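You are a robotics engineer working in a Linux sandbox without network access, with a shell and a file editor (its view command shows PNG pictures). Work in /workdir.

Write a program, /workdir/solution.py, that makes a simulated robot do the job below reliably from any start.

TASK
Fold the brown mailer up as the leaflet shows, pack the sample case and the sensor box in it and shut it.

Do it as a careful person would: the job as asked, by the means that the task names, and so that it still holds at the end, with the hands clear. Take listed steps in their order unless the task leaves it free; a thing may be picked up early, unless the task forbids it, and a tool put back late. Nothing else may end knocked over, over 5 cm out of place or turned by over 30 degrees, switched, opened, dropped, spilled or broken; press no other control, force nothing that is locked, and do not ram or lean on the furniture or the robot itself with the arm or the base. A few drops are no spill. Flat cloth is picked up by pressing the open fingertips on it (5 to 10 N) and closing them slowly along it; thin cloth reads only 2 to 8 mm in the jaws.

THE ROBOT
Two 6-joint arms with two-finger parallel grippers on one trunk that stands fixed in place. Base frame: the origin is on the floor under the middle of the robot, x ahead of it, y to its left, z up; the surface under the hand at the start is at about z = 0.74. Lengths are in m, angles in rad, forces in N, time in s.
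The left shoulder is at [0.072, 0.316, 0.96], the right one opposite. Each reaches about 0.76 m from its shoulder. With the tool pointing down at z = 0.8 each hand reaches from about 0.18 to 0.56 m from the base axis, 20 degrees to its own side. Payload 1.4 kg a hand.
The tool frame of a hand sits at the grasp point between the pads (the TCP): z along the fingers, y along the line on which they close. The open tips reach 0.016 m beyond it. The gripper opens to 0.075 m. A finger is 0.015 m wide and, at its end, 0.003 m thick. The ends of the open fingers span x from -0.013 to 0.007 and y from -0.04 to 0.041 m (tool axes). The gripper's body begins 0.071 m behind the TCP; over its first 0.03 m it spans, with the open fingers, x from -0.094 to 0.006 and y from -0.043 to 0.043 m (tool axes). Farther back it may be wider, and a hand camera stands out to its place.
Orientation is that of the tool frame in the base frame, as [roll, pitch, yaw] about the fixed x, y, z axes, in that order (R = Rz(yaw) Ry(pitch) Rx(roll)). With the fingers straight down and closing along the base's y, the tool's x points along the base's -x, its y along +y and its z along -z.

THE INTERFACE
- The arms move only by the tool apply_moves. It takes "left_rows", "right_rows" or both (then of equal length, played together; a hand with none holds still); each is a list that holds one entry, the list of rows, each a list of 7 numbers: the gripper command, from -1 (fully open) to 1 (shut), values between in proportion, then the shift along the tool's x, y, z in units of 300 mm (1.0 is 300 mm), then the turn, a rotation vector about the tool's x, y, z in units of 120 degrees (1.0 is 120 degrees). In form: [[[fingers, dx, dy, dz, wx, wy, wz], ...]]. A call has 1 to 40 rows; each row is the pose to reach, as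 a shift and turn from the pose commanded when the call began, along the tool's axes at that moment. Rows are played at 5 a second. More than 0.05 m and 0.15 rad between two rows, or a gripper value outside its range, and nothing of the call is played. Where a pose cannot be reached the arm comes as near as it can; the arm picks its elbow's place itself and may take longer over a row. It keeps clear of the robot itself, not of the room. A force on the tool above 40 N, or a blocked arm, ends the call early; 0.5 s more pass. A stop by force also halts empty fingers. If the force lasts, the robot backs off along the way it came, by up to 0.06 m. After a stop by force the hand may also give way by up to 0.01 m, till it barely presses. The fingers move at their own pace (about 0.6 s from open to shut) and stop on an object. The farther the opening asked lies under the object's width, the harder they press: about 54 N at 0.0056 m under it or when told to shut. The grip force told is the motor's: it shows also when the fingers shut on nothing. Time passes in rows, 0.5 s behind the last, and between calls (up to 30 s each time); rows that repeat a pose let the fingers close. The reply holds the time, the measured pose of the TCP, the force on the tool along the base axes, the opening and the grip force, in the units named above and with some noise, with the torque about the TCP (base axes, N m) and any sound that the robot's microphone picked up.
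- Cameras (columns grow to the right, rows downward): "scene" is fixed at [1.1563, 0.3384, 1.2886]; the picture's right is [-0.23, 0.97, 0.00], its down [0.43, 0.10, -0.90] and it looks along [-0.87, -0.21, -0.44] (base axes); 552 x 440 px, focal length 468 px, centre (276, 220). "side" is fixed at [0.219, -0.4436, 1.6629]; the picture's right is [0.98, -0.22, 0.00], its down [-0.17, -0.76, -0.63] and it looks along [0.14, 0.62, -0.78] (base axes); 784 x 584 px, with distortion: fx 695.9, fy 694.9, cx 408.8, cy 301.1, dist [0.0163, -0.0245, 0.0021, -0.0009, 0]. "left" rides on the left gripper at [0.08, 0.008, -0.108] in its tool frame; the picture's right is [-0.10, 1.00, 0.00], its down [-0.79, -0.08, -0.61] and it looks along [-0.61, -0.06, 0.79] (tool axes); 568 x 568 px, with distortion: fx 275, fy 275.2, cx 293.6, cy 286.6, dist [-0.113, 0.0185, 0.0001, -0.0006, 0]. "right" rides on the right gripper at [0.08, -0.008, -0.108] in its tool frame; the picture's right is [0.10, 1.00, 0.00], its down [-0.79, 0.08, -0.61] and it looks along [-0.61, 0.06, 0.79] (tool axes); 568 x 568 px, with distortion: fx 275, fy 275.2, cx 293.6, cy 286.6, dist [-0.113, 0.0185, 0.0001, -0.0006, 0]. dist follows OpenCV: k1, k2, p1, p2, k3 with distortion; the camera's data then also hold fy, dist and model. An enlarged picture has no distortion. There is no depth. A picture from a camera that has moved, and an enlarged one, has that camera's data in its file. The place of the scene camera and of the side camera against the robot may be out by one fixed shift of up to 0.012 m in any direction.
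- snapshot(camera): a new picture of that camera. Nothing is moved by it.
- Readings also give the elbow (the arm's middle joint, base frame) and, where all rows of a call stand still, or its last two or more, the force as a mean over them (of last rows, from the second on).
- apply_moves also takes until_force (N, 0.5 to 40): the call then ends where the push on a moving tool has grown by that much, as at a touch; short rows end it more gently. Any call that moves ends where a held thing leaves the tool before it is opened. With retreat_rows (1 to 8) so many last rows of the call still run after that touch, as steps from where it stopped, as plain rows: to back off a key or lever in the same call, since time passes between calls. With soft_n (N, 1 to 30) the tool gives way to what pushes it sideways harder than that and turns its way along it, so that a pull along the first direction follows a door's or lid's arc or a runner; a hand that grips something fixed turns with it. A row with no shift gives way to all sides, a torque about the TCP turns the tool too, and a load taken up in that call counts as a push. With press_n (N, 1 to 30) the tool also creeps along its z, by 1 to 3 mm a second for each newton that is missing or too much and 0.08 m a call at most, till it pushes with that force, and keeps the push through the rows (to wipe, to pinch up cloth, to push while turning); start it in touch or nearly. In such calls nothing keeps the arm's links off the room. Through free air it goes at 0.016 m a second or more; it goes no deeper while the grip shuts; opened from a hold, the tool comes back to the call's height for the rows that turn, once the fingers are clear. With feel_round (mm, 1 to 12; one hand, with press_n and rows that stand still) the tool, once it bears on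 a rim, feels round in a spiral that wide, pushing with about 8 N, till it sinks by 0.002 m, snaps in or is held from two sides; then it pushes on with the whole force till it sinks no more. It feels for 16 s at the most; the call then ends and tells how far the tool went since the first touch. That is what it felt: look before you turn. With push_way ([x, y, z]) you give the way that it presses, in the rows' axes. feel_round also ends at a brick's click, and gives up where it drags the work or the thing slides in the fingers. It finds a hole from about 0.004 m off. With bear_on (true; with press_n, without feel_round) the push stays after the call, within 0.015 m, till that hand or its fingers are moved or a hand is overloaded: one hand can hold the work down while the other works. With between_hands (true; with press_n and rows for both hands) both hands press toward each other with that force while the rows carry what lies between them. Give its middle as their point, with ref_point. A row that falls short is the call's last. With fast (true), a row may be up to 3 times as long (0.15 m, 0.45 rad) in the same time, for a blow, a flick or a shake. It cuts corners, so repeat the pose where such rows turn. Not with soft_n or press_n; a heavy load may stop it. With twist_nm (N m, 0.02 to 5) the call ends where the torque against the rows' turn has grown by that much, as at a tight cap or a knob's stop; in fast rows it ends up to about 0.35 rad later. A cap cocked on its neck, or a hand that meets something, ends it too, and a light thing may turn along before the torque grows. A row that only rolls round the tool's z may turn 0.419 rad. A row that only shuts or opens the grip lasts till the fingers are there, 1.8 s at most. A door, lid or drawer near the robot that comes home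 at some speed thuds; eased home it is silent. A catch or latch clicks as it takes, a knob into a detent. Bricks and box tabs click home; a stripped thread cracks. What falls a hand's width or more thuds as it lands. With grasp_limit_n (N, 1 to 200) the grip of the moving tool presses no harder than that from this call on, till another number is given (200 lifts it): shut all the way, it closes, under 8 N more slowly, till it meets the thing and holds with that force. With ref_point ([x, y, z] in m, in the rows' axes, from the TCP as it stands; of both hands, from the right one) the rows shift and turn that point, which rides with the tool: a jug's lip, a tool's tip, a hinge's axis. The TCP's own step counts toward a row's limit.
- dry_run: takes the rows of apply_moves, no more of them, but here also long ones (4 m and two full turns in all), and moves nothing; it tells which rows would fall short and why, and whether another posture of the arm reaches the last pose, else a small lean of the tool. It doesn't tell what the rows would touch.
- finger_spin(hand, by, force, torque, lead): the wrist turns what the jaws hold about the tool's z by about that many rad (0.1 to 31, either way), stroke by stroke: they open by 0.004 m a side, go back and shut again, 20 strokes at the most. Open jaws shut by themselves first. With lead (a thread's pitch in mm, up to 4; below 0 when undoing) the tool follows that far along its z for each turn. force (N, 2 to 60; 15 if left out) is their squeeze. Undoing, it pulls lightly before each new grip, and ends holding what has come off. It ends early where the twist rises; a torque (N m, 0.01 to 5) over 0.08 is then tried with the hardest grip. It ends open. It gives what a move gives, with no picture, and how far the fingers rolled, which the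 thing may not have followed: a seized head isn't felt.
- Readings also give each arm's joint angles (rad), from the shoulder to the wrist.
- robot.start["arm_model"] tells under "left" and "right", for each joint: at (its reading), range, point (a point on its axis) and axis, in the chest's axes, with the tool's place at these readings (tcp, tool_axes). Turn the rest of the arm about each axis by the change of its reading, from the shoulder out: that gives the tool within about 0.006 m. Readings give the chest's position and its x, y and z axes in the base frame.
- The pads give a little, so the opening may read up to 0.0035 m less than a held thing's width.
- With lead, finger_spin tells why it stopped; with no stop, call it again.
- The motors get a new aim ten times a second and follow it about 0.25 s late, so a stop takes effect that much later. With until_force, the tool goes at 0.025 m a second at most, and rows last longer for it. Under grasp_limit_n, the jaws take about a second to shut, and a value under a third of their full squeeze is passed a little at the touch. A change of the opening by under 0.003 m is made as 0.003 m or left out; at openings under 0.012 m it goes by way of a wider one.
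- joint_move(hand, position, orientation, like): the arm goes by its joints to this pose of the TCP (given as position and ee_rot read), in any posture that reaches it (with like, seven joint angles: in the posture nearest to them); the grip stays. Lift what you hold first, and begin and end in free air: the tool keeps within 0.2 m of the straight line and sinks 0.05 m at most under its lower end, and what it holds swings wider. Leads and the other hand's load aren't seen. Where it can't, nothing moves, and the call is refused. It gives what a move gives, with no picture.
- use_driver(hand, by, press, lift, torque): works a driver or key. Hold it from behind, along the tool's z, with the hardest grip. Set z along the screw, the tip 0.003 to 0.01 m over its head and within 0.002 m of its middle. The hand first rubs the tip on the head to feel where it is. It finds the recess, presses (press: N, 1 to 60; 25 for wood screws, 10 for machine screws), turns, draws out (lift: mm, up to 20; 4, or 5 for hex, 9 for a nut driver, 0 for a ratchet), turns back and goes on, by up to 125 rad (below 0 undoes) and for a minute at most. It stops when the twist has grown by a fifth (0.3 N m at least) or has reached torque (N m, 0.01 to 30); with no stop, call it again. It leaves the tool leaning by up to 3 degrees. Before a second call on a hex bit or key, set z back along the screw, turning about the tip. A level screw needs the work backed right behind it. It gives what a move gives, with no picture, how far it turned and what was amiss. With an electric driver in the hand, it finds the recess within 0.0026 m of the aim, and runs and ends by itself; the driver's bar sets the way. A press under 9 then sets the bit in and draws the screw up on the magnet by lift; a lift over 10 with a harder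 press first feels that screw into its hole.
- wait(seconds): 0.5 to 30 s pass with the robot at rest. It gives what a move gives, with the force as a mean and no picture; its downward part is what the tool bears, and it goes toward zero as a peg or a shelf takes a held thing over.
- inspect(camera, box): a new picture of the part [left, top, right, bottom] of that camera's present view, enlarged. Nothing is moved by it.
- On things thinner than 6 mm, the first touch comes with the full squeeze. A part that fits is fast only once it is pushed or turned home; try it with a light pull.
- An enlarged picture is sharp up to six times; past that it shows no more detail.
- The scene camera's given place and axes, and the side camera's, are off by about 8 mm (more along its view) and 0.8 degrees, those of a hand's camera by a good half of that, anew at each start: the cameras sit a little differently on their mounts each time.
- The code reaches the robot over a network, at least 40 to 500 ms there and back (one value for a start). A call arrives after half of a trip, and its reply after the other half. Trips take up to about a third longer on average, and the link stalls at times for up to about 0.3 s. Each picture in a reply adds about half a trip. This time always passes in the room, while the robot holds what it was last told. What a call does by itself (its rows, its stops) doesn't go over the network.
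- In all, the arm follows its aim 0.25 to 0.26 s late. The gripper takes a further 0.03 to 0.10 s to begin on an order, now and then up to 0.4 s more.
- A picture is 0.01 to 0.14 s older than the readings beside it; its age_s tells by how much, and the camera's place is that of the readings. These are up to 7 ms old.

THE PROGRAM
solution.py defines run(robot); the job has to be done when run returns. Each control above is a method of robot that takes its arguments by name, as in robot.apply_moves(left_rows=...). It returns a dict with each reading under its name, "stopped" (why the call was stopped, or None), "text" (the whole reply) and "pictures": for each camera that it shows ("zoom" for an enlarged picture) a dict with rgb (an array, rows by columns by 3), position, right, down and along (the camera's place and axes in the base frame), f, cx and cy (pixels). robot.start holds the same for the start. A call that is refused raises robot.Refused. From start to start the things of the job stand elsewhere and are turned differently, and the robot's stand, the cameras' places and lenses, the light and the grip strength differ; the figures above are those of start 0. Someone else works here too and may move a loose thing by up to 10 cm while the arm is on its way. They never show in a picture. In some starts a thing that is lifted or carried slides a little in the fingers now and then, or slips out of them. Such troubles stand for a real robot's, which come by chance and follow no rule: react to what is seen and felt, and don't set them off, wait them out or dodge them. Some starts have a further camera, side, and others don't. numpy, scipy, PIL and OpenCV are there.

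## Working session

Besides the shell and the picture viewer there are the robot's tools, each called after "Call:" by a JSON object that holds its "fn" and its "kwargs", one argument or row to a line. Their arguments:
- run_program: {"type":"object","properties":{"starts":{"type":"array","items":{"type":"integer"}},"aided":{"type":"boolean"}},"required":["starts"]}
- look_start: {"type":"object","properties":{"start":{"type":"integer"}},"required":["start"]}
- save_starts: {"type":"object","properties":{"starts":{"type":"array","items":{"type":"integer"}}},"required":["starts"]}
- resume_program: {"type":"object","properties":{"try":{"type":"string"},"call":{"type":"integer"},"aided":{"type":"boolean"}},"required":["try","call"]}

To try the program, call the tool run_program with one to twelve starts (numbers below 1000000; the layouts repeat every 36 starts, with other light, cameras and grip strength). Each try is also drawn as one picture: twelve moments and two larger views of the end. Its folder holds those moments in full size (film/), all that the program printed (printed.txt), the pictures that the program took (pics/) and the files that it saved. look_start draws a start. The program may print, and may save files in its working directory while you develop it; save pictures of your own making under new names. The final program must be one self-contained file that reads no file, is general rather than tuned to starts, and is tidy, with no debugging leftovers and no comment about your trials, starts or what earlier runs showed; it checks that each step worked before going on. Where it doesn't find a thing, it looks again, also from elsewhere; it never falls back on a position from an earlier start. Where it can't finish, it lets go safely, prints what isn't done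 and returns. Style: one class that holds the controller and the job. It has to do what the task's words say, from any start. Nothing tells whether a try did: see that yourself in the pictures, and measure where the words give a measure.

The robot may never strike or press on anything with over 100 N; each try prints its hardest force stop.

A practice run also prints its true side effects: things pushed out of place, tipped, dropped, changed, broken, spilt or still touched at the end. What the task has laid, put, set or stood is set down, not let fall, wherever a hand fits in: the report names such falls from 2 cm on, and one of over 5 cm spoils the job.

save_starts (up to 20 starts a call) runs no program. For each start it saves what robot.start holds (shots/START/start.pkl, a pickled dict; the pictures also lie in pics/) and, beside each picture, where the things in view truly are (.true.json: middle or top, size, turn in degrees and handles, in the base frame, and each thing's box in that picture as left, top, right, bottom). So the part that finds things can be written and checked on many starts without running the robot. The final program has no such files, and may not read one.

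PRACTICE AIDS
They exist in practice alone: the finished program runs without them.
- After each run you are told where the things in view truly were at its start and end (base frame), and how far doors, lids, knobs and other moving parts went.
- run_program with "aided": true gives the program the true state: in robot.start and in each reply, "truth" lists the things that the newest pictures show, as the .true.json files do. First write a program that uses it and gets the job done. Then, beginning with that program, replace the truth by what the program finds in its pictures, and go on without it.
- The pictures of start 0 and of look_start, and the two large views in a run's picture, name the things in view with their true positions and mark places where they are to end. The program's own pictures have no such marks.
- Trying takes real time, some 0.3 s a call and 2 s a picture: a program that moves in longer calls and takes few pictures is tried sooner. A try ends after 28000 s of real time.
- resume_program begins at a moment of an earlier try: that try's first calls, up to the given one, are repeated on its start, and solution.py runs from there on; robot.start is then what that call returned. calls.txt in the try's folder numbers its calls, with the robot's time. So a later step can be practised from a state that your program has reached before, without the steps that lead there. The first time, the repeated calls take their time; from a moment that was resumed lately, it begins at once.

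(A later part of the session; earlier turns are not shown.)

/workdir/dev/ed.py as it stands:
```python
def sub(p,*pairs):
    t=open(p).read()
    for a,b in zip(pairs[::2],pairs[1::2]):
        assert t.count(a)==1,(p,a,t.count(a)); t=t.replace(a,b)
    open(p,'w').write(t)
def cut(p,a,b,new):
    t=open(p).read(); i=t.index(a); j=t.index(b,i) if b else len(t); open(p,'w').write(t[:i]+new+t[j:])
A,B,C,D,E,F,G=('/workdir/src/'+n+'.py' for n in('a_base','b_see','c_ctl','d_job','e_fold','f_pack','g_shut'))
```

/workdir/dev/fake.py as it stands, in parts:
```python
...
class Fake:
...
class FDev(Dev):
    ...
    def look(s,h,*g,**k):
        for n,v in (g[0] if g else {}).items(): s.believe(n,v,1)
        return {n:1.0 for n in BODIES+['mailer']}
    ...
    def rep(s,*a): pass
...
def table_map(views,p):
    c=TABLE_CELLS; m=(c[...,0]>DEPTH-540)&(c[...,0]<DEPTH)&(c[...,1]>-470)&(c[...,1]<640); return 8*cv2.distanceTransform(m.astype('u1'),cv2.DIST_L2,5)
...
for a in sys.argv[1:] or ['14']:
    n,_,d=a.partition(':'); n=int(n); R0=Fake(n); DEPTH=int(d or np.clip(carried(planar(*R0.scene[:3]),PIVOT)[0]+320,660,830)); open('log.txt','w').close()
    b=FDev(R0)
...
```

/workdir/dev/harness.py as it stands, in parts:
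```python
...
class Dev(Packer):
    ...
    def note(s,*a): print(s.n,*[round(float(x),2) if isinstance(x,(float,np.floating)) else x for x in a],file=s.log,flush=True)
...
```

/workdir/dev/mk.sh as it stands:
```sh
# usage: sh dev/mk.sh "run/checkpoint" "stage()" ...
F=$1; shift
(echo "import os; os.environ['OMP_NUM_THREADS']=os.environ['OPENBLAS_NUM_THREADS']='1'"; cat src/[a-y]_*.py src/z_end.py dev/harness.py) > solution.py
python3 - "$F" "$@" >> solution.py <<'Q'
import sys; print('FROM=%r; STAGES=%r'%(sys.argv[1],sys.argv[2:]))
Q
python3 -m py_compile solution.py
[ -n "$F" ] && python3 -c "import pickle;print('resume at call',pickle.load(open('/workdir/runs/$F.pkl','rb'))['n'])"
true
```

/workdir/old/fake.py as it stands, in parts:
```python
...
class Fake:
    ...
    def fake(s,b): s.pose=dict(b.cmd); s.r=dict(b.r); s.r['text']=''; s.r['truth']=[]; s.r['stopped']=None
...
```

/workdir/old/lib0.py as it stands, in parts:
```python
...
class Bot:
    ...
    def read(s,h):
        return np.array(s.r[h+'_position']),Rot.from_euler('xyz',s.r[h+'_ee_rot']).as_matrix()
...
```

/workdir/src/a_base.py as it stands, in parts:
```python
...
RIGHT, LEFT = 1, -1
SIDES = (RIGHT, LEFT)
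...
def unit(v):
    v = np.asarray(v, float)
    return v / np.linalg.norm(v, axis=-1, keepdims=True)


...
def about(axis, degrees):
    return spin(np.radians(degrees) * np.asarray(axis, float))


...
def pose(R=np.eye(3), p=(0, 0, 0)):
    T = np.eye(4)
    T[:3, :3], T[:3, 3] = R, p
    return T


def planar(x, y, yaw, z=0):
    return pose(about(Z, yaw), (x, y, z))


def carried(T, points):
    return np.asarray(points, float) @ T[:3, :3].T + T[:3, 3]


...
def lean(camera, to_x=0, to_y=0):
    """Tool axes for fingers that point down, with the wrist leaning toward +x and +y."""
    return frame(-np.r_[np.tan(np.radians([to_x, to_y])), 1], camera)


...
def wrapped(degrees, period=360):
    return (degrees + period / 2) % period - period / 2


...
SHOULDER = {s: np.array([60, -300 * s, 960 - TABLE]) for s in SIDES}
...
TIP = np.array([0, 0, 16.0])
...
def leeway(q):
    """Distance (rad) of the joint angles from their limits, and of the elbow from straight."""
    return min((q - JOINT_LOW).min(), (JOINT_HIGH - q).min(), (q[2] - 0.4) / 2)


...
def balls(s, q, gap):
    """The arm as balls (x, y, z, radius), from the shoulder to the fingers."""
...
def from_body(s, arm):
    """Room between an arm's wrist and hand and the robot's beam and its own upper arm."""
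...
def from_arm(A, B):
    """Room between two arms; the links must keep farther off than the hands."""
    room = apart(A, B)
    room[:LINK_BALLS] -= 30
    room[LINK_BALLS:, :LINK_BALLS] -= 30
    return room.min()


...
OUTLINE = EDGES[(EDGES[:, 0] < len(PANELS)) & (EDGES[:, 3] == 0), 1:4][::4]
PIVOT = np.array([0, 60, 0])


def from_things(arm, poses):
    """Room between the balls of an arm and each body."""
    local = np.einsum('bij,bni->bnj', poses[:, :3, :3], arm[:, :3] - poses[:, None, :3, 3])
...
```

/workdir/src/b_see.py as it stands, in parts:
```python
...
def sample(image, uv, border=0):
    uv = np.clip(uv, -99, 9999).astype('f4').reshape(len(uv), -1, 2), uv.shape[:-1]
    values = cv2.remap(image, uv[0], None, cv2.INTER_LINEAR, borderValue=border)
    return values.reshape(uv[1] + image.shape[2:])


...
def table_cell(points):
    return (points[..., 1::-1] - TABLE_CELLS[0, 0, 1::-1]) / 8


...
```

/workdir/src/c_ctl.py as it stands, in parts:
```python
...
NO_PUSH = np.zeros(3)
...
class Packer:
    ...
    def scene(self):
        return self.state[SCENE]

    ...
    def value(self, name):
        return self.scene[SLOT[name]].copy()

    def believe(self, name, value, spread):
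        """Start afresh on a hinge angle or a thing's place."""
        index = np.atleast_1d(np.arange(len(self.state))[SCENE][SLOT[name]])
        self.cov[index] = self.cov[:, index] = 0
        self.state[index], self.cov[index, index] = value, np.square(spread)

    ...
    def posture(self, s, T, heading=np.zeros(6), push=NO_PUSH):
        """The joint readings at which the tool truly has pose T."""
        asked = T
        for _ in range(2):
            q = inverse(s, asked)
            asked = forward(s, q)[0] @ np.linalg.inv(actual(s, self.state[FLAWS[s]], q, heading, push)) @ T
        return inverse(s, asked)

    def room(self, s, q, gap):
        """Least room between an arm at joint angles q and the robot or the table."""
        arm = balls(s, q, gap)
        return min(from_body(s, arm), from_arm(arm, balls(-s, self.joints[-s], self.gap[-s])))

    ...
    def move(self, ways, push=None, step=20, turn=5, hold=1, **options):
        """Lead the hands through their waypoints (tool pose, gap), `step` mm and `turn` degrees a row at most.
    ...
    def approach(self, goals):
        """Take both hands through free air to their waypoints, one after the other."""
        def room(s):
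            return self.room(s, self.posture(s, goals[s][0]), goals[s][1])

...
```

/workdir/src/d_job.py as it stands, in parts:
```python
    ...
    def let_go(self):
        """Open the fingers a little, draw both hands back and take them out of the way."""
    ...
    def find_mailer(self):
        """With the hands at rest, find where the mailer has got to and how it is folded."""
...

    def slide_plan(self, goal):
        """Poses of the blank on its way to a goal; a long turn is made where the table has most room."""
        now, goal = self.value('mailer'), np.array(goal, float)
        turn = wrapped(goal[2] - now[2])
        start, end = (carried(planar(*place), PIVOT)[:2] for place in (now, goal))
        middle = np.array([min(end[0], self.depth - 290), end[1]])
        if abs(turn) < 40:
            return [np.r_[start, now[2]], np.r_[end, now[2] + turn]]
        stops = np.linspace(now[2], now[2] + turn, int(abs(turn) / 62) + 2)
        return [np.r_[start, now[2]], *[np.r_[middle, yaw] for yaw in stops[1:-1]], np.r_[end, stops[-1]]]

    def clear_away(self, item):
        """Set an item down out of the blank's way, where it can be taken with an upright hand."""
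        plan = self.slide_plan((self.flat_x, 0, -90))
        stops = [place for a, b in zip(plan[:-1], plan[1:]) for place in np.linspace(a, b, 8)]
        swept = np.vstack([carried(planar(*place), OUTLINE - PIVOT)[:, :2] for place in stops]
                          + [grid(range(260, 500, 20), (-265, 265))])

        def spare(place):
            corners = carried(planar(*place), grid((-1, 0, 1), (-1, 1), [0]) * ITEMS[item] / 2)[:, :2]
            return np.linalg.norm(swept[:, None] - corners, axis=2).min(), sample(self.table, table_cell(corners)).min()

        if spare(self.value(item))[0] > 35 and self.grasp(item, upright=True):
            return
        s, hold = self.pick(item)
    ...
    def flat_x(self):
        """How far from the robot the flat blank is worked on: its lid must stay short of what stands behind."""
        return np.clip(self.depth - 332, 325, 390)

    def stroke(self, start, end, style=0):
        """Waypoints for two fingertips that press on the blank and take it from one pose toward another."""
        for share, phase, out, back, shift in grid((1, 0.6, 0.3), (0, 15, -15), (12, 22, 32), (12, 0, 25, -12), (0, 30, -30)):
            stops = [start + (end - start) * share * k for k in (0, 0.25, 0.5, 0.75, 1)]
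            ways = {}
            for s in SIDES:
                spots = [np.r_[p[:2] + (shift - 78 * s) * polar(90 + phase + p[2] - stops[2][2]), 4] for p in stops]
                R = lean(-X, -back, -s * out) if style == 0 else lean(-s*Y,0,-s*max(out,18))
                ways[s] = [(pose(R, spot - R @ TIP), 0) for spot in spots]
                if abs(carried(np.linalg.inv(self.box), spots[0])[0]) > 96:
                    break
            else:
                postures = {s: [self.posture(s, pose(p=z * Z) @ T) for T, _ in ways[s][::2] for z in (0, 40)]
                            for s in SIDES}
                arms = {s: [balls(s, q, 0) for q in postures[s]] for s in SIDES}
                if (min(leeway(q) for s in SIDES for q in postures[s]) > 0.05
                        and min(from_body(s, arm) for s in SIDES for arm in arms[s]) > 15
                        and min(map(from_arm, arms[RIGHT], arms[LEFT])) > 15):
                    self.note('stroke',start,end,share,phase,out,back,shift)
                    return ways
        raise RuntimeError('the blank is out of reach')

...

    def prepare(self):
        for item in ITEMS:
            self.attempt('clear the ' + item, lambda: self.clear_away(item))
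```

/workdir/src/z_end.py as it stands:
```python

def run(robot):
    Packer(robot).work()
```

Call:
{"fn": "run_program", "kwargs": {
  "starts": [23,8],
  "aided": true
}}

```text
start 23: the program ran to its end; ended at 339 s after 155 calls; force stops 0; side effects: none; picture: runs/062_start23/film.png
truly, at the start (base frame, m): brown mailer middle [0.358, 0.316, 0.741], turned 154.0 degrees; sample case middle [0.289, 0.573, 0.749], turned -20.0 degrees; brown mailer inside top [0.357, 0.312, 0.743], turned 154.0 degrees; sensor box middle [0.484, -0.257, 0.75], turned 41.0 degrees; brown mailer right back ear middle [0.194, 0.286, 0.741], turned to 0.0 degrees (shut 90.0, open 0.0); brown mailer right outer wall middle [0.231, 0.377, 0.741], turned to -0.0 degrees (shut 90.0, open 0.0); brown mailer back wall middle [0.315, 0.226, 0.741], turned to -0.0 degrees (shut 90.0, open 0.0); brown mailer right wall top middle [0.199, 0.392, 0.741], turned to -0.0 degrees (shut 90.0, open 0.0); brown mailer right inner wall middle [0.167, 0.408, 0.741], turned to -0.0 degrees (shut 90.0, open 0.0); brown mailer right lid wing middle [0.163, 0.19, 0.741], turned to 0.0 degrees (shut 90.0, open 0.0); brown mailer right front ear middle [0.279, 0.462, 0.741], turned to -0.0 degrees (shut 90.0, open 0.0); brown mailer lid middle [0.273, 0.139, 0.741], turned to -0.0 degrees (shut 90.0, open 0.0); brown mailer front wall middle [0.401, 0.405, 0.741], turned to 0.0 degrees (shut 90.0, open 0.0); brown mailer left back ear middle [0.438, 0.169, 0.741], turned to 0.0 degrees (shut 90.0, open 0.0); brown mailer left outer wall middle [0.485, 0.255, 0.741], turned to 0.0 degrees (shut 90.0, open 0.0); brown mailer tuck flap middle [0.233, 0.054, 0.741], turned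 to -0.0 degrees (shut 90.0, open 0.0)
truly, at the end (base frame, m): brown mailer middle [0.407, 0.051, 0.742], turned -128.0 degrees; sample case middle [0.289, 0.573, 0.749], turned -20.0 degrees; brown mailer inside top [0.41, 0.048, 0.743], turned -128.0 degrees; sensor box middle [0.448, -0.374, 0.75], turned 30.0 degrees; brown mailer right back ear middle [0.401, -0.116, 0.742], turned to 0.0 degrees (shut 90.0, open 0.0); brown mailer back wall middle [0.485, -0.01, 0.742], turned to -0.0 degrees (shut 90.0, open 0.0); brown mailer front wall middle [0.329, 0.112, 0.742], turned to 0.0 degrees (shut 90.0, open 0.0); brown mailer right lid wing middle [0.488, -0.167, 0.742], turned to 0.1 degrees (shut 90.0, open 0.0); brown mailer lid middle [0.562, -0.07, 0.741], turned to 0.0 degrees (shut 90.0, open 0.0); brown mailer left outer wall middle [0.494, 0.162, 0.742], turned to 0.0 degrees (shut 90.0, open 0.0); brown mailer right outer wall middle [0.32, -0.06, 0.742], turned to 0.0 degrees (shut 90.0, open 0.0); brown mailer left front ear middle [0.413, 0.217, 0.742], turned to 0.0 degrees (shut 90.0, open 0.0); brown mailer right wall top middle [0.298, -0.089, 0.742], turned to 0.0 degrees (shut 90.0, open 0.0); brown mailer left wall top middle [0.516, 0.19, 0.742], turned to 0.0 degrees (shut 90.0, open 0.0); brown mailer left back ear middle [0.567, 0.097, 0.742], turned to 0.0 degrees (shut 90.0, open 0.0); brown mailer right front ear middle [0.247, 0.005, 0.742], turned to 0.0 degrees (shut 90.0, open 0.0)
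truly, parts that move: brown mailer right back ear turns from 90 (shut) to 0 (open) degrees: 0 at the start, 0 to 0 on the way, 0 at the end; brown mailer right outer wall turns from 90 (shut) to 0 (open) degrees: -0 at the start, -0 to -0 on the way, 0 at the end; brown mailer back wall turns from 90 (shut) to 0 (open) degrees: -0 at the start, -0 to -0 on the way, -0 at the end; brown mailer right wall top turns from 90 (shut) to 0 (open) degrees: -0 at the start, -0 to -0 on the way, 0 at the end; brown mailer right inner wall turns from 90 (shut) to 0 (open) degrees: -0 at the start, -0 to -0 on the way, -0 at the end; brown mailer right lid wing turns from 90 (shut) to 0 (open) degrees: 0 at the start, 0 to 0.1 on the way, 0.1 at the end; brown mailer right front ear turns from 90 (shut) to 0 (open) degrees: -0 at the start, -0 to -0 on the way, 0 at the end; brown mailer lid turns from 90 (shut) to 0 (open) degrees: -0 at the start, -0 to -0 on the way, 0 at the end
eval('b.'+st); b.save(''.join(c for c in st if c.isalnum() or c in '-_'))
                     ~~~~^^^^^^^^^
  File "<string>", line 1, in <module>
  File "solution.py", line 1160, in slide
    raise RuntimeError('the blank does not come into place')
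RuntimeError: the blank does not come into place

start 8: the program ran to its end; ended at 369 s after 164 calls; force stops 0; side effects: none; picture: runs/062_start8/film.png
truly, at the start (base frame, m): brown mailer middle [0.535, 0.203, 0.741], turned 97.0 degrees; sample case middle [0.545, 0.495, 0.749], turned -177.0 degrees; brown mailer inside top [0.531, 0.202, 0.743], turned 97.0 degrees; sensor box middle [0.704, -0.14, 0.75], turned 39.0 degrees; brown mailer right lid wing middle [0.324, 0.299, 0.741], turned to 0.0 degrees (shut 90.0, open 0.0); brown mailer right back ear middle [0.421, 0.325, 0.741], turned to 0.0 degrees (shut 90.0, open 0.0); brown mailer right inner wall middle [0.509, 0.413, 0.741], turned to 0.0 degrees (shut 90.0, open 0.0); brown mailer right wall top middle [0.513, 0.378, 0.741], turned to 0.0 degrees (shut 90.0, open 0.0); brown mailer tuck flap middle [0.247, 0.168, 0.741], turned to -0.0 degrees (shut 90.0, open 0.0)
truly, at the end (base frame, m): brown mailer middle [0.475, 0.071, 0.742], turned 175.0 degrees; sample case middle [0.398, 0.559, 0.749], turned -90.0 degrees; brown mailer inside top [0.474, 0.067, 0.743], turned 175.0 degrees; sensor box middle [0.446, -0.371, 0.75], turned 30.0 degrees; brown mailer back wall middle [0.467, -0.028, 0.742], turned to -0.0 degrees (shut 90.0, open 0.0); brown mailer lid middle [0.459, -0.125, 0.741], turned to 0.0 degrees (shut 90.0, open 0.0); brown mailer right outer wall middle [0.334, 0.082, 0.742], turned to 0.0 degrees (shut 90.0, open 0.0); brown mailer right wall top middle [0.298, 0.085, 0.742], turned to -0.0 degrees (shut 90.0, open 0.0); brown mailer right front ear middle [0.348, 0.179, 0.742], turned to 0.0 degrees (shut 90.0, open 0.0); brown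 mailer front wall middle [0.483, 0.169, 0.742], turned to 0.0 degrees (shut 90.0, open 0.0); brown mailer right back ear middle [0.332, -0.016, 0.742], turned to 0.1 degrees (shut 90.0, open 0.0); brown mailer right lid wing middle [0.338, -0.117, 0.742], turned to 0.1 degrees (shut 90.0, open 0.0); brown mailer left lid wing middle [0.58, -0.136, 0.742], turned to 0.1 degrees (shut 90.0, open 0.0); brown mailer right inner wall middle [0.263, 0.088, 0.741], turned to -0.0 degrees (shut 90.0, open 0.0); brown mailer left back ear middle [0.601, -0.038, 0.742], turned to 0.0 degrees (shut 90.0, open 0.0); brown mailer tuck flap middle [0.451, -0.219, 0.742], turned to 0.0 degrees (shut 90.0, open 0.0)
truly, parts that move: brown mailer right lid wing turns from 90 (shut) to 0 (open) degrees: 0 at the start, 0 to 0.1 on the way, 0.1 at the end; brown mailer right back ear turns from 90 (shut) to 0 (open) degrees: 0 at the start, 0 to 0.1 on the way, 0.1 at the end; brown mailer right inner wall turns from 90 (shut) to 0 (open) degrees: 0 at the start, 0 to 0 on the way, -0 at the end; brown mailer right wall top turns from 90 (shut) to 0 (open) degrees: 0 at the start, 0 to 0 on the way, -0 at the end; brown mailer tuck flap turns from 90 (shut) to 0 (open) degrees: -0 at the start, -0 to -0 on the way, 0 at the end; brown mailer left inner wall turns from 90 (shut) to 0 (open) degrees: 0 at the start, 0 to 0 on the way, 0 at the end; brown mailer left lid wing turns from 90 (shut) to 0 (open) degrees: 0 at the start, 0 to 0.1 on the way, 0.1 at the end; brown mailer left back ear turns from 90 (shut) to 0 (open) degrees: 0 at the start, 0 to 0 on the way, 0 at the end
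eval('b.'+st); b.save(''.join(c for c in st if c.isalnum() or c in '-_'))
                     ~~~~^^^^^^^^^
  File "<string>", line 1, in <module>
  File "solution.py", line 1160, in slide
    raise RuntimeError('the blank does not come into place')
RuntimeError: the blank does not come into place
```

```bash
cd /workdir; for d in $(ls -d runs/* | sort | tail -2); do echo $d; cut -c1-200 $d/log.txt; done
```

```text
runs/062_start23
0 == survey()
11 blank [351.  286.1 150. ] 0.76
11 look r 0.94 d[15.6 33.   9.7] box[372.9 310.8 152.6] e[14.9 -5.2 -1.4]
11 look r 0.98 d[ 6.   6.  -1.5] box[369.1 308.4 153.8] e[11.1 -7.6 -0.2]
11 look r 0.94 d[ 3.2  0.9 -0.7] box[362.5 308.2 154.7] e[ 4.5 -7.8  0.7]
11 look r 0.00 d[0. 0. 0.] box[362.5 308.2 154.7] e[ 4.5 -7.8  0.7]
13 tips 2 [-0.6  0.2  0.5]
13 look r 0.85 d[ 3.8  0.8 -3.3] box[365.8 310.4 154.7] e[ 7.8 -5.6  0.7]
15 tips 1 [-1.   0.4  0.4]
15 look r 0.90 d[1.4 1.2 1.6] box[366.5 311.1 154.7] e[ 8.5 -4.9  0.7]
17 tips 2 [-0.9  0.5  0.5]
17 look r 0.93 d[ 1.  -0.2 -0.2] box[367.6 311.2 154.7] e[ 9.6 -4.8  0.7]
28 blank [358.4 315.7 157.1] 0.8
28 look l 0.87 d[-0.2 -5.3 -2.9] box[351.  309.2 157.1] e[-7.  -6.8  3.1]
28 look l 0.96 d[-1.7 -5.1 -1.4] box[354.2 308.8 155.2] e[-3.8 -7.2  1.2]
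28 look l 0.96 d[ 4.2  6.3 -1. ] box[353.6 313.  154.4] e[-4.4 -3.   0.4]
28 look l 0.96 d[-1.5 -0.1  0.5] box[353.9 313.2 154.2] e[-4.1 -2.8  0.2]
30 tips 2 [ 0.  -3.1  0.6]
30 look l 0.90 d[-0.8  0.9 -0.5] box[353.6 313.9 154.1] e[-4.4 -2.1  0.1]
32 tips 2 [ 0.1 -3.3  0.8]
32 look l 0.97 d[-0.  -0.6 -0. ] box[353.5 313.9 154.1] e[-4.5 -2.1  0.1]
34 tips 2 [ 0.4 -3.4  0.8]
34 look l 0.87 d[0.  2.2 0.9] box[355.8 316.6 154.8] e[-2.2  0.6  0.8]
35 depth 704.0
35 sample case [293.  563.6 -19.9] 0.69
35 sensor box [ 492.3 -259.2   40.6] 0.81
35 CHECKPOINT survey t 86.8 real 66 cpu 6
35 == prepare()
37 look r 0.92 d[12.   1.5  1.1] box[361.7 314.1 154.9] e[ 3.7 -1.9  0.9] senso[ 492.3 -255.7   41.4](1.0)e[8.3 1.3 0.4]
39 grasp r err [ 1.8 -1.6 -2.4] gap 44.2 true box[358. 316. 154.]
39 park [ 460. -375.   30.] 66.61 36.5
45 look r 0.54 d[-0.2  0.2  0.8] box[362.1 314.  154.9] e[ 4.1 -2.   0.9] senso[ 459.4 -374.6   29.9](1.0)e[11.4 -0.6 -0.1]
46 CHECKPOINT prepare t 112.7 real 92 cpu 9
46 == slide((b.flat_x,0,-90))
46 stroke [336.6 259.6 154.9] [414.    0.  212.4] 1.0 0.0 12.0 0.0 0.0
49 look r 0.88 d[-1.7 -2.2 -0.6] box[360.9 312.6 155.2] e[ 2.9 -3.4  1.2]
54 expected [381.8  63.4 209.3]
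56 look r 0.94 d[-0.8  2.2  0. ] box[388.6 124.3 181.6] e[11.6 -2.7 -0.4]
56 look l 0.89 d[-7.2 -2.2  0.1] box[386.5 123.9 181.8] e[ 9.5 -3.1 -0.2]
56 stroke [388.4  63.9 181.8] [414.    0.  225.9] 1.0 0.0 22.0 12.0 0.0
59 look r 0.90 d[-2.7 -0.5 -0.4] box[385.3 123.7 181.8] e[ 8.3 -3.3 -0.2]
63 expected [372.   56.9 218.7]
65 look r 0.90 d[ 2.5  0.9 -0.3] box[399.4  85.1 194.3] e[ 7.4 -2.9  0.3]
65 look l 0.92 d[-0.5 -1.5 -0. ] box[399.6  84.6 194.1] e[ 7.6 -3.4  0.1]
65 stroke [414.2  26.4 194.1] [414.    0.  232.1] 1.0 0.0 12.0 12.0 0.0
68 look r 0.86 d[-0.5 -0.5  0.1] box[399.1  84.2 194.3] e[ 7.1 -3.8  0.3]
72 expected [371.8  53.3 219.3]
74 look r 0.85 d[-8.9  8.8  0.1] box[405.6  72.7 198.8] e[ 7.6 -3.3  0.8]
74 look l 0.92 d[-0.6  0.4 -0.1] box[405.3  72.8 198.7] e[ 7.3 -3.2  0.7]
74 stroke [424.6  15.9 198.7] [414.    0.  234.4] 1.0 0.0 22.0 12.0 0.0
77 look r 0.92 d[-0.4 -0.2 -0. ] box[405.3  72.6 198.6] e[ 7.3 -3.4  0.6]
81 expected [371.4  52.5 222. ]
83 look r 0.89 d[ 7.2 -5.1 -0.1] box[405.7  67.8 201.5] e[ 6.7 -4.2  0.5]
83 look l 0.93 d[-0.6  0.8  0.1] box[405.1  68.2 201.6] e[ 6.1 -3.8  0.6]
83 stroke [427.2  12.4 201.6] [414.    0.  235.8] 1.0 0.0 12.0 12.0 0.0
86 look r 0.88 d[ 0.3 -0.  -0. ] box[405.2  68.3 201.7] e[ 6.2 -3.7  0.7]
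90 expected [369.9  50.  222.3]
92 look r 0.93 d[-8.6  7.3  0.1] box[409.3  63.6 204.2] e[ 8.3 -4.4  0.2]
92 look l 0.91 d[-0.4  1.4  0.1] box[408.6  64.4 204.3] e[ 7.6 -3.6  0.3]
92 stroke [433.3   9.7 204.3] [414.    0.  237.1] 1.0 0.0 22.0 12.0 0.0
95 look r 0.91 d[-0.5 -0.3 -0. ] box[408.7  64.  204.1] e[ 7.7 -4.   0.1]
99 expected [368.1  49.1 223.1]
101 look r 0.90 d[ 5.6 -1.1 -0. ] box[407.2  63.7 205.6] e[ 8.2 -4.3  0.6]
101 look l 0.95 d[-0.1  0.3 -0. ] box[406.9  63.9 205.6] e[ 7.9 -4.1  0.6]
101 stroke [432.9   9.8 205.6] [414.    0.  237.8] 1.0 0.0 12.0 12.0 0.0
104 look r 0.91 d[-0.  -0.4 -0. ] box[406.7  63.6 205.8] e[ 7.7 -4.4  0.8]
108 expected [367.7  47.3 225.3]
110 look r 0.94 d[-4.4  5.5  0.1] box[406.5  61.7 207.9] e[ 7.5 -4.3  0.9]
110 look l 0.94 d[ 0.2 -0.   0. ] box[406.7  61.7 207.8] e[ 7.7 -4.3  0.8]
110 stroke [434.7   8.7 207.8] [414.    0.  238.9] 1.0 0.0 22.0 12.0 0.0
113 look r 0.94 d[-0.4 -0.4  0. ] box[406.8  61.3 207.7] e[ 7.8 -4.7  0.7]
117 expected [368.1  46.4 225.6]
119 look r 0.92 d[-7.5 -1.4 -0. ] box[406.2  60.4 209.3] e[ 9.2 -4.6  0.3]
119 look l 0.93 d[-1.   0.8 -0. ] box[405.2  60.6 209.5] e[ 8.2 -4.4  0.5]
119 stroke [434.8   8.4 209.5] [432.   0. 270.] 1.0 0.0 12.0 12.0 0.0
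122 look r 0.85 d[ 0.5 -0.1 -0.1] box[405.3  60.7 209.6] e[ 8.3 -4.3  0.6]
126 expected [367.3  18.7 255.5]
128 look r 0.89 d[ 4.2  4.6 -0. ] box[421.4  57.9 215.8] e[ 8.4 -5.1  0.8]
128 look l 0.96 d[0.8 0.5 0. ] box[421.7  58.6 215.8] e[ 8.7 -4.4  0.8]
128 stroke [456.7  10.  215.8] [432.   0. 270.] 1.0 0.0 22.0 12.0 0.0
131 look r 0.92 d[-0.2 -0.2 -0. ] box[421.8  58.4 215.7] e[ 8.8 -4.6  0.7]
135 expected [369.6  19.1 255.3]
137 look r 0.90 d[-0.2 -7.3  0. ] box[425.   54.3 221.9] e[ 9.  -3.7 -0.1]
137 look l 0.97 d[-0.6  1.  -0. ] box[424.2  54.6 222. ] e[ 8.2 -3.4 -0. ]
137 stroke [464.3  10.  222. ] [432.   0. 270.] 1.0 0.0 12.0 12.0 0.0
140 look r 0.86 d[ 0.2 -0.1 -0. ] box[424.1  54.6 222.1] e[ 8.1 -3.4  0.1]
144 expected [370.4  17.7 257.1]
146 look r 0.89 d[-6.4 10.5  0. ] box[421.9  50.6 227.2] e[ 8.9 -4.4  0.2]
146 look l 0.92 d[0.  0.8 0.1] box[421.4  51.1 227.3] e[ 8.4 -3.9  0.3]
146 stroke [465.5  10.4 227.3] [432.   0. 270.] 1.0 0.0 22.0 12.0 0.0
149 look r 0.93 d[-0.2 -0.2 -0. ] box[421.6  50.9 227.1] e[ 8.6 -4.1  0.1]
153 expected [372.4  17.4 258.3]
155 look r 0.87 d[-0.1 -1.4 -0. ] box[416.7  47.4 232.4] e[ 9.7 -3.6  0.4]
155 look l 0.90 d[ 0.1  0.3 -0. ] box[416.5  47.6 232.4] e[ 9.5 -3.4  0.4]
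155 Traceback (most recent call last):
  File "solution.py", line 1248, in run
    b.note('==',st); eval('b.'+st); b.save(''.join(c for c in st if c.isalnum() or c in '-_'))
                     ~~~~^^^^^^^^^
  File "<string>", line 1, in <module>
  File "solution.py", line 1160, in slide
    raise RuntimeError('the blank does not come into place')
RuntimeError: the blank does not come into place

runs/062_start8
0 == survey()
11 blank [497.6 194.6 102. ] 0.79
11 look r 0.95 d[0.7 5.9 9.4] box[507.6 196.7 101.1] e[-27.4  -6.3   4.1]
11 look r 0.91 d[-12.1 -11.8  -9.1] box[542.7 194.7  96.2] e[ 7.7 -8.3 -0.8]
11 look r 0.83 d[ 0.5  1.7 -1.2] box[540.4 195.9  96.6] e[ 5.4 -7.1 -0.4]
11 look r 0.00 d[0. 0. 0.] box[540.4 195.9  96.6] e[ 5.4 -7.1 -0.4]
13 tips 2 [ 1.8  4.7 10.2]
13 look r 0.88 d[5.8 4.4 4.1] box[544.4 197.7  96.6] e[ 9.4 -5.3 -0.4]
15 tips 1 [ 1.5  5.2 10.5]
15 look r 0.86 d[0.3 1.7 1.3] box[544.1 197.6  96.8] e[ 9.1 -5.4 -0.2]
17 tips 2 [ 1.2  4.9 10.4]
17 look r 0.86 d[-2.5  2.  -2.8] box[544.1 199.   96.9] e[ 9.1 -4.  -0.1]
27 blank [512.  201.1  96.2] 0.8
27 look l 0.95 d[ 3.5 23.5  7.4] box[552.2 202.   98.2] e[17.2 -1.   1.2]
27 look l 0.93 d[-0.7  3.1 -6.2] box[555.6 203.7  97.3] e[20.6  0.7  0.3]
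27 look l 0.96 d[ 0.7 -6.1 -0.9] box[552.2 203.   96.4] e[17.2  0.  -0.6]
27 look l 0.96 d[ 1.9 -4.7  0.2] box[553.8 201.6  96.8] e[18.8 -1.4 -0.2]
29 tips 0 [ 3.9 -5.6 -4.4]
29 look l 0.86 d[ 3.6  3.7 -0. ] box[556.5 199.5  96.5] e[21.5 -3.5 -0.5]
31 tips 2 [ 3.7 -6.1 -7.6]
31 look l 0.95 d[ 0.1  0.9 -0.2] box[557.3 200.3  96.6] e[22.3 -2.7 -0.4]
33 tips 2 [ 4.3 -6.  -7.6]
33 look l 0.91 d[-1.3 -0.7  1.5] box[557.2 200.6  96.7] e[22.2 -2.4 -0.3]
34 depth 848.0
34 sample case [561.  488.5 181.8] 0.83
34 sensor box [ 717.6 -142.    38.4] 1.09
34 CHECKPOINT survey t 84.5 real 62 cpu 6
34 == prepare()
36 look l 0.89 d[-1.8  0.5  2. ] box[553.  200.5  96.9] e[18.  -2.5 -0.1] sampl[564.9 490.6 183.5](0.7)e[19.9 -4.4  0.5]
38 grasp l err [ 1.4  2.  -2. ] gap 56.0 true box[535. 203.  97.]
38 park [420. 555. 270.] 65.11 44.0
44 look l 0.39 d[-0.5  0.1  0.9] box[553.1 199.3  96.7] e[18.1 -3.7 -0.3] sampl[418.6 555.9 269.9](0.9)e[20.6 -3.1 -0.1]
47 look r 0.90 d[-5.2 -7.5  2.7] box[551.1 199.6  96.5] e[16.1 -3.4 -0.5] senso[ 718.2 -143.1   38.2](1.0)e[14.2 -3.1 -0.8]
49 grasp r err [-0.6 -0.3  1.4] gap 46.5 true box[535. 203.  97.]
49 park [ 460. -375.   30.] 64.87 57.5
55 look r 0.54 d[ 0.4 -0.   1. ] box[550.6 199.   96.5] e[15.6 -4.  -0.5] senso[ 461.8 -374.    29.7](1.0)e[15.8 -3.  -0.3]
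56 CHECKPOINT prepare t 145.5 real 123 cpu 18
56 == slide((b.flat_x,0,-90))
56 stroke [491.  192.1  96.5] [450.    0.  154.3] 1.0 0.0 12.0 12.0 -30.0
59 look r 0.83 d[ 3.  -1.8 -0.4] box[551.1 198.1  96.7] e[16.1 -4.9 -0.3]
63 expected [483.2  63.7 150.5]
65 look r 0.93 d[-9.4 -3.9  0. ] box[529.1  94.4 121.2] e[19.1 -5.6 -0.8]
65 look l 0.88 d[-0.6 -1.8  0.2] box[527.5  94.6 121.5] e[17.5 -5.4 -0.5]
65 stroke [476.3  63.3 121.5] [450.   0. 171.] 1.0 0.0 12.0 12.0 0.0
68 look r 0.80 d[-0.7 -0.4 -0.1] box[527.1  94.5 121.4] e[17.1 -5.5 -0.6]
72 expected [469.7  68.  162.1]
74 look r 0.90 d[ 6.3 -7.3  0. ] box[513.7  69.2 134.4] e[16.7 -3.8 -0.6]
74 look l 0.89 d[0.5 0.4 0.1] box[514.2  69.1 134.3] e[17.2 -3.9 -0.7]
74 stroke [471.2  27.2 134.3] [450.    0.  179.5] 1.0 0.0 12.0 12.0 0.0
77 look r 0.85 d[ 0.3 -0.2 -0.4] box[514.1  68.9 134.3] e[17.1 -4.1 -0.7]
81 expected [462.4  65.9 166.4]
83 look r 0.89 d[-10.4  -0.5   0.1] box[517.3  60.8 139.6] e[18.3 -6.2 -0.4]
83 look l 0.88 d[-1.   0.5  0. ] box[517.   61.6 139.5] e[18.  -5.4 -0.5]
83 stroke [478.   15.9 139.5] [450.   0. 183.] 1.0 0.0 12.0 12.0 0.0
86 look r 0.85 d[-0.1 -0.1 -0.1] box[516.9  61.5 139.4] e[17.9 -5.5 -0.6]
90 expected [459.3  65.4 169. ]
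92 look r 0.86 d[-6.7  0.7  0. ] box[514.4  59.8 143.5] e[17.4 -4.2 -0.5]
92 look l 0.86 d[ 0.8  0.8 -0.1] box[515.3  59.8 143.3] e[18.3 -4.2 -0.7]
92 stroke [479.4  11.7 143.3] [450.    0.  185.5] 1.0 0.0 12.0 12.0 0.0
95 look r 0.83 d[ 0.1 -0.6  0. ] box[515.   59.4 143.4] e[18.  -4.6 -0.6]
99 expected [457.2  64.4 170.9]
101 look r 0.90 d[-2.1 -4.  -0.1] box[513.1  59.5 146.4] e[19.1 -4.5 -0.6]
101 look l 0.81 d[-1.   0.1  0.1] box[512.5  60.  146.4] e[18.5 -4.  -0.6]
101 stroke [479.3  10.  146.4] [450.    0.  208.2] 1.0 0.0 12.0 12.0 0.0
104 look r 0.89 d[ 0.  -0.4 -0. ] box[512.5  59.7 146.3] e[18.5 -4.3 -0.7]
108 expected [432.5  62.5 192.2]
110 look r 0.86 d[ 3.7 -3.5  0. ] box[514.1  62.8 152. ] e[18.1 -3.2 -0. ]
110 look l 0.79 d[ 0.7 -0.5 -0. ] box[514.4  62.2 152. ] e[18.4 -3.8 -0. ]
110 stroke [486.2   9.3 152. ] [450.   0. 211.] 1.0 0.0 12.0 12.0 0.0
113 look r 0.85 d[-0.3 -0.4 -0.1] box[513.9  62.1 152.1] e[17.9 -3.9  0.1]
117 expected [430.2  63.1 195.4]
119 look r 0.89 d[-2.5 -3.9 -0.1] box[517.9  65.5 156.7] e[20.9 -3.5 -0.3]
119 look l 0.87 d[-2.3 -1.2  0.1] box[515.7  65.6 156.8] e[18.7 -3.4 -0.2]
119 stroke [492.1  10.4 156.8] [450.    0.  213.4] 1.0 0.0 12.0 12.0 0.0
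122 look r 0.81 d[-0.2 -0.6 -0. ] box[515.6  65.2 156.7] e[18.6 -3.8 -0.3]
126 expected [427.8  61.6 198.4]
128 look r 0.87 d[ 2.8  1.5 -0. ] box[509.7  65.2 161.2] e[18.7 -3.8 -0.8]
128 look l 0.76 d[ 1.   0.1 -0.1] box[510.4  65.  161.1] e[19.4 -4.  -0.9]
128 stroke [491.    8.2 161.1] [450.    0.  215.6] 1.0 0.0 12.0 12.0 0.0
131 look r 0.82 d[-0.5 -0.1 -0.1] box[509.8  65.1 161.3] e[18.8 -3.9 -0.7]
135 expected [425.1  60.8 201. ]
137 look r 0.89 d[-2.9  5.1 -0.1] box[505.8  66.4 165.2] e[18.8 -4.6 -0.8]
137 look l 0.87 d[-0.5  0.  -0.1] box[505.4  66.6 165.2] e[18.4 -4.4 -0.8]
137 stroke [490.    8.6 165.2] [450.    0.  217.6] 1.0 0.0 12.0 12.0 0.0
140 look r 0.87 d[-0.3 -0.1 -0.1] box[505.2  66.5 165.1] e[18.2 -4.5 -0.9]
144 expected [424.3  59.7 202.4]
146 look r 0.84 d[  0.1 -10.   -0.1] box[501.8  67.6 168.5] e[18.8 -3.4 -0.5]
146 look l 0.78 d[ 0.4 -0.3 -0. ] box[502.   67.2 168.4] e[19.  -3.8 -0.6]
146 stroke [490.    8.4 168.4] [450.    0.  219.2] 1.0 0.0 12.0 12.0 0.0
149 look r 0.81 d[-0.1 -0.3 -0. ] box[501.8  67.  168.4] e[18.8 -4.  -0.6]
153 expected [422.7  58.8 204.4]
155 look r 0.84 d[-9.3  3.2 -0. ] box[499.7  68.  171.5] e[20.7 -3.  -0.5]
155 look l 0.86 d[-1.9 -1.5 -0. ] box[497.8  67.3 171.8] e[18.8 -3.7 -0.2]
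155 stroke [489.2   7.9 171.8] [450.    0.  220.9] 1.0 0.0 12.0 12.0 0.0
158 look r 0.87 d[-0.7 -0.2 -0. ] box[497.4  67.2 171.7] e[18.4 -3.8 -0.3]
162 expected [421.1  58.2 206.2]
164 look r 0.85 d[-0.7 -9.7 -0. ] box[493.2  67.9 175. ] e[18.2 -3.1 -0. ]
164 look l 0.85 d[ 0.6 -0.9  0. ] box[493.7  67.  174.9] e[18.7 -4.  -0.1]
164 Traceback (most recent call last):
  File "solution.py", line 1248, in run
    b.note('==',st); eval('b.'+st); b.save(''.join(c for c in st if c.isalnum() or c in '-_'))
                     ~~~~^^^^^^^^^
  File "<string>", line 1, in <module>
  File "solution.py", line 1160, in slide
    raise RuntimeError('the blank does not come into place')
RuntimeError: the blank does not come into place
```

```bash
cd /workdir; python3 - <<'E'
exec(open('dev/ed.py').read())
cut(D,"    def slide_plan","    def clear_away",'''    def slide_plan(self, goal):
        """Poses of the blank on its way to a goal; a long turn is made where the table has most room."""
        now = self.value('mailer')
        turn = wrapped(goal[2] - now[2])
        start, end = (carried(planar(*place), PIVOT)[:2] for place in (now, goal))
        stops = [np.r_[start, now[2]], np.r_[end, now[2] + turn]]
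        if abs(turn) > 35:
            middle = min(end[0], self.depth - 295), end[1]
            first = min(np.linalg.norm(middle - start) / 5, abs(turn) - 30) * np.sign(turn)
            stops[1:1] = np.r_[middle, now[2] + first], np.r_[middle, now[2] + turn - 25 * np.sign(turn)]
        path = [stops[0], *[p for a, b in zip(stops[:-1], stops[1:])
                            for p in np.linspace(a, b, int(abs((b - a) / (25, 25, 7)).max()) + 2)[1:]]]
        return [planar(*place) @ pose(p=-PIVOT) for place in path]

''')
sub(D,'''        plan = self.slide_plan((self.flat_x, 0, -90))
        stops = [place for a, b in zip(plan[:-1], plan[1:]) for place in np.linspace(a, b, 8)]
        swept = np.vstack([carried(planar(*place), OUTLINE - PIVOT)[:, :2] for place in stops]
''','''        swept = np.vstack([carried(T, OUTLINE)[:, :2] for T in self.slide_plan((self.flat_x, 0, -90))]
''')
cut(D,"    def stroke(","    def prepare",'''    def pointing(self, s, point):
        """The waypoint that has the shut fingertips at a point, leaning as the arm's reach asks."""
        home = (SHOULDER[s] - point) * [1, 1, 0]
        R = lean(home, *np.clip((np.linalg.norm(home) - 400) / 5.5, -15, 42) * unit(home)[:2])
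        return pose(R, point - R @ TIP), 0

    def stroke(self, plan):
        """The two opposite inside corners by which the fingertips take the blank farthest along a plan, and how far."""
        def fits(T, corners):
            spots = {s: carried(T, corners[s][0]) for s in SIDES}
            postures = [{s: self.posture(s, self.pointing(s, spots[s] + z * Z)[0]) for s in SIDES} for z in (0, 35)]
            arms = [{s: balls(s, q[s], 0) for s in SIDES} for q in postures]
            return (sample(self.table, table_cell(np.array([*spots.values()]))).min() > 20
                    and min(leeway(q[s]) for q in postures for s in SIDES) > 0.04
                    and min(from_body(s, arm[s]) for arm in arms for s in SIDES) > 18
                    and min(from_arm(*arm.values()) for arm in arms) > 18)

        offers = []
        for pair, mirror, s in itertools.product(CORNERS, SIDES, SIDES):
            corners = dict(zip((s, -s), pair * (mirror, 1, 1)))
            offers.append((corners, len([*itertools.takewhile(lambda T: fits(T, corners), plan)])))
        corners, count = max(offers, key=lambda offer: offer[1])
        self.note('stroke',corners[1][0],corners[-1][0],count,len(plan))
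        if count < 2:
            raise RuntimeError('the blank is out of reach')
        return corners, count

    def slide(self, goal):
        """Bring the flat blank to a pose, caught between two fingertips that run on the table."""
        def ways(poses, out, z):
            return {s: [self.pointing(s, carried(T, point + out * outward + z * Z)) for T in poses]
                    for s, (point, outward) in corners.items()}

        for _ in range(10):
            before = self.value('mailer')
            if abs(before[0] - goal[0]) < 8 and abs(before[1] - goal[1]) < 14 and abs(wrapped(before[2] - goal[2])) < 3:
                return
            corners, count = self.stroke(self.slide_plan(goal))
            self.approach({s: way[0] for s, way in ways([self.box], 12, 35).items()})
            for s in SIDES:
                self.look(s)
            if np.linalg.norm(self.value('mailer') - before) > 15:
                continue
            plan = self.slide_plan(goal)[:count]
            self.move(ways(plan[:1], 12, 0), step=7)
            self.move(ways(plan[:1], 0, -1), {s: -2 * Z for s in SIDES}, step=4, hold=2)
            self.move(ways(plan, 0, -1), step=12, hold=2)
            self.rep(1); self.rep(-1)
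            self.move({s: ways(plan[-1:], 10, 0)[s] + ways(plan[-1:], 12, 35)[s] for s in SIDES},
                      {s: NO_PUSH for s in SIDES}, step=10)
            place = np.r_[plan[-1][:2, 3], np.degrees(np.arctan2(*plan[-1][1::-1, 0]))]
            self.note('expected',place)
            self.believe('mailer', place, (8, 8, 3))
            if min([self.look(s)['mailer'] for s in SIDES]) < 0.5:
                self.let_go()
                self.find_mailer()
        raise RuntimeError('the blank does not come into place')

''')
sub(A,"PIVOT = np.array([0, 60, 0])\n","""PIVOT = np.array([0, 60, 0])
# Pairs of inside corners of the blank that face each other, each as a fingertip's place and the way out.
CORNERS = np.array([[[(173, 71, 0), (0.7, 0.7, 0)], [(-173, -71, 0), (-0.7, -0.7, 0)]],
                    [[(101, 257, 0), (0.8, 0.6, 0)], [(-173, -71, 0), (-0.7, -0.7, 0)]]])
""")
sub('dev/fake.py',"np.clip(carried(planar(*R0.scene[:3]),PIVOT)[0]+320,660,830)","np.clip(carried(planar(*R0.scene[:3]),PIVOT)[0]+372,660,850)")
E
cat > tmp/v.py <<'E'
import sys; sys.argv=['',"14"]
src=open('/workdir/dev/fake.py').read().split("for a in sys.argv")[0]; exec(src)
for n in range(36):
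  out=[]
  for dd in (330,400):
    R0=Fake(n); DEPTH=int(np.clip(carried(planar(*R0.scene[:3]),PIVOT)[0]+dd,660,850)); b=FDev(R0); b.note=lambda *a:None; b.table=table_map(0,0); b.depth=DEPTH; b.believe('mailer',R0.scene[:3],1); L=[]
    try:
      for k in range(8):
        plan=b.slide_plan((b.flat_x,0,-90)); c,m=b.stroke(plan); T=plan[m-1]; b.believe('mailer',np.r_[T[:2,3],np.degrees(np.arctan2(*T[1::-1,0]))],1); L.append(m)
        if m==len(plan): break
    except RuntimeError: L.append('FAIL')
    out.append((DEPTH,L))
  if len(L)>2 or 'FAIL' in str(out): print(n,R0.scene[:3],out)
E
sh dev/mk.sh "" "survey()" "prepare()" "slide((b.flat_x,0,-90))"; time python3 tmp/v.py
```

```text
4 [ 467.   94. -165.] [(812, [13]), (850, [12, 'FAIL'])]
5 [410.   2. -56.] [(789, [6]), (850, [5, 'FAIL'])]
6 [ 406.  152. -128.] [(783, [11]), (850, [10, 'FAIL'])]
7 [412. 124. -63.] [(795, [8]), (850, [7, 'FAIL'])]
8 [535. 203.  97.] [(805, [15, 16]), (850, [12, 2, 2, 2, 2, 2, 2, 2])]
9 [429. 132. -94.] [(818, [7]), (850, [5, 'FAIL'])]
12 [394. 183. -57.] [(774, [10]), (844, [9, 'FAIL'])]
13 [ 413.   74. -113.] [(798, [5]), (850, [4, 'FAIL'])]
17 [388.  45. -79.] [(776, [4]), (846, [3, 'FAIL'])]
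22 [394.  81. -70.] [(780, [6]), (850, [5, 'FAIL'])]
23 [358. 316. 154.] [(661, ['FAIL']), (731, ['FAIL'])]
27 [539.  43.  94.] [(809, [13, 17]), (850, [11, 2, 2, 2, 2, 2, 2, 2])]
30 [400. 117. -84.] [(789, [6]), (850, [4, 'FAIL'])]
32 [498.  -7.  46.] [(784, [9, 15]), (850, [5, 2, 2, 2, 2, 2, 2, 2])]
real	0m13.889s
user	0m13.467s
sys	0m0.200s
```

```bash
cd /workdir; python3 - <<'E'
exec(open('dev/ed.py').read())
cut(D,"    def pointing","    def slide(self",'''    def pointing(self, s, point, roll):
        """The waypoint that has the shut fingertips at a point, leaning as the arm's reach asks."""
        home = (SHOULDER[s] - point) * [1, 1, 0]
        R = lean(about(Z, roll) @ home, *np.clip((np.linalg.norm(home) - 390) / 5, -15, 44) * unit(home)[:2])
        return pose(R, point - R @ TIP), 0

    def stroke(self, plan):
        """How the fingertips take the blank farthest along a plan: each one's corner and roll, and how far."""
        def follow(s, corner, roll):
            arms = []
            for spot in [carried(T, corner[0]) for T in plan]:
                postures = [self.posture(s, self.pointing(s, spot + z * Z, roll)[0]) for z in (0, 35)]
                if (sample(self.table, table_cell(spot[None]))[0] < 16
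                        or any(leeway(q) < 0.04 or from_body(s, balls(s, q, 0)) < 18 for q in postures)):
                    break
                arms.append(balls(s, postures[0], 0))
            return arms, (*corner, roll)

        offers = []
        for pair, mirror, first in itertools.product(CORNERS, SIDES, SIDES):
            hands = {s: max((follow(s, corner, roll) for roll in (0, 60, -60)), key=lambda way: len(way[0]))
                     for s, corner in zip((first, -first), pair * (mirror, 1, 1))}
            rooms = [*map(from_arm, hands[RIGHT][0], hands[LEFT][0]), 0]
            offers.append(({s: hands[s][1] for s in SIDES}, np.argmax(np.array(rooms) < 20)))
        corners, count = max(offers, key=lambda offer: offer[1])
        self.note('stroke',corners[1][::2],corners[-1][::2],count,len(plan))
        if count < 2:
            raise RuntimeError('the blank is out of reach')
        return corners, count

''')
sub(D,"out * outward + z * Z)) for T in poses]\n                    for s, (point, outward) in","out * outward + z * Z), roll) for T in poses]\n                    for s, (point, outward, roll) in",
"return np.clip(self.depth - 332, 325, 390)","return max(np.clip(self.depth - 332, 325, 390), self.depth - 440)")
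E
sh dev/mk.sh "" "survey()" "prepare()" "slide((b.flat_x,0,-90))"; time python3 tmp/v.py
```

```text
8 [535. 203.  97.] [(805, [np.int64(15), np.int64(16)]), (850, [np.int64(13), np.int64(2), np.int64(2), np.int64(2), np.int64(2), np.int64(2), np.int64(2), np.int64(2)])]
23 [358. 316. 154.] [(661, [np.int64(3), 'FAIL']), (731, [np.int64(5), np.int64(17)])]
27 [539.  43.  94.] [(809, [np.int64(13), np.int64(17)]), (850, [np.int64(12), np.int64(2), np.int64(2), np.int64(2), np.int64(2), np.int64(2), np.int64(2), np.int64(2)])]
real	1m18.414s
user	1m18.031s
sys	0m0.123s
```

```bash
cd /workdir; python3 - <<'E'
exec(open('dev/ed.py').read())
sub(A,"[(-173, -71, 0), (-0.7, -0.7, 0)]]])","[(-173, -71, 0), (-0.7, -0.7, 0)]],\n                    [[(99, 256, 0), (0.7, 0.8, 0)], [(0, -121, 0), (0, -1.4, 0)]]])")
E
sed -i 's/L.append(m)/L.append(int(m))/; s/for n in range(36)/for n in (1,3,4,8,23,24,25,27,32,34)/; s/if len(L)>2 or .FAIL. in str(out): //' tmp/v.py; sh dev/mk.sh "" "survey()" "prepare()" "slide((b.flat_x,0,-90))"; python3 tmp/v.py; sh dev/mk.sh "062_start8/prepare" "slide((b.flat_x,0,-90))"
```

```text
1 [411. 107.  25.] [(715, [21]), (785, [16, 5])]
3 [397. 145.  21.] [(705, [21]), (775, [17, 5])]
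4 [ 467.   94. -165.] [(812, [13]), (850, [14])]
8 [535. 203.  97.] [(805, [23, 8]), (850, [13, 12, 8])]
23 [358. 316. 154.] [(661, [15, 9]), (731, [15, 8])]
24 [ 375. -133.   33.] [(672, [15, 8]), (742, [17, 5])]
25 [393.  61. -12.] [(735, [15]), (805, [14])]
27 [539.  43.  94.] [(809, [13, 17]), (850, [12, 12, 8])]
32 [498.  -7.  46.] [(784, [18, 5]), (850, [16, 8])]
34 [ 372.  141. -177.] [(705, [16]), (775, [15])]
resume at call 56
```

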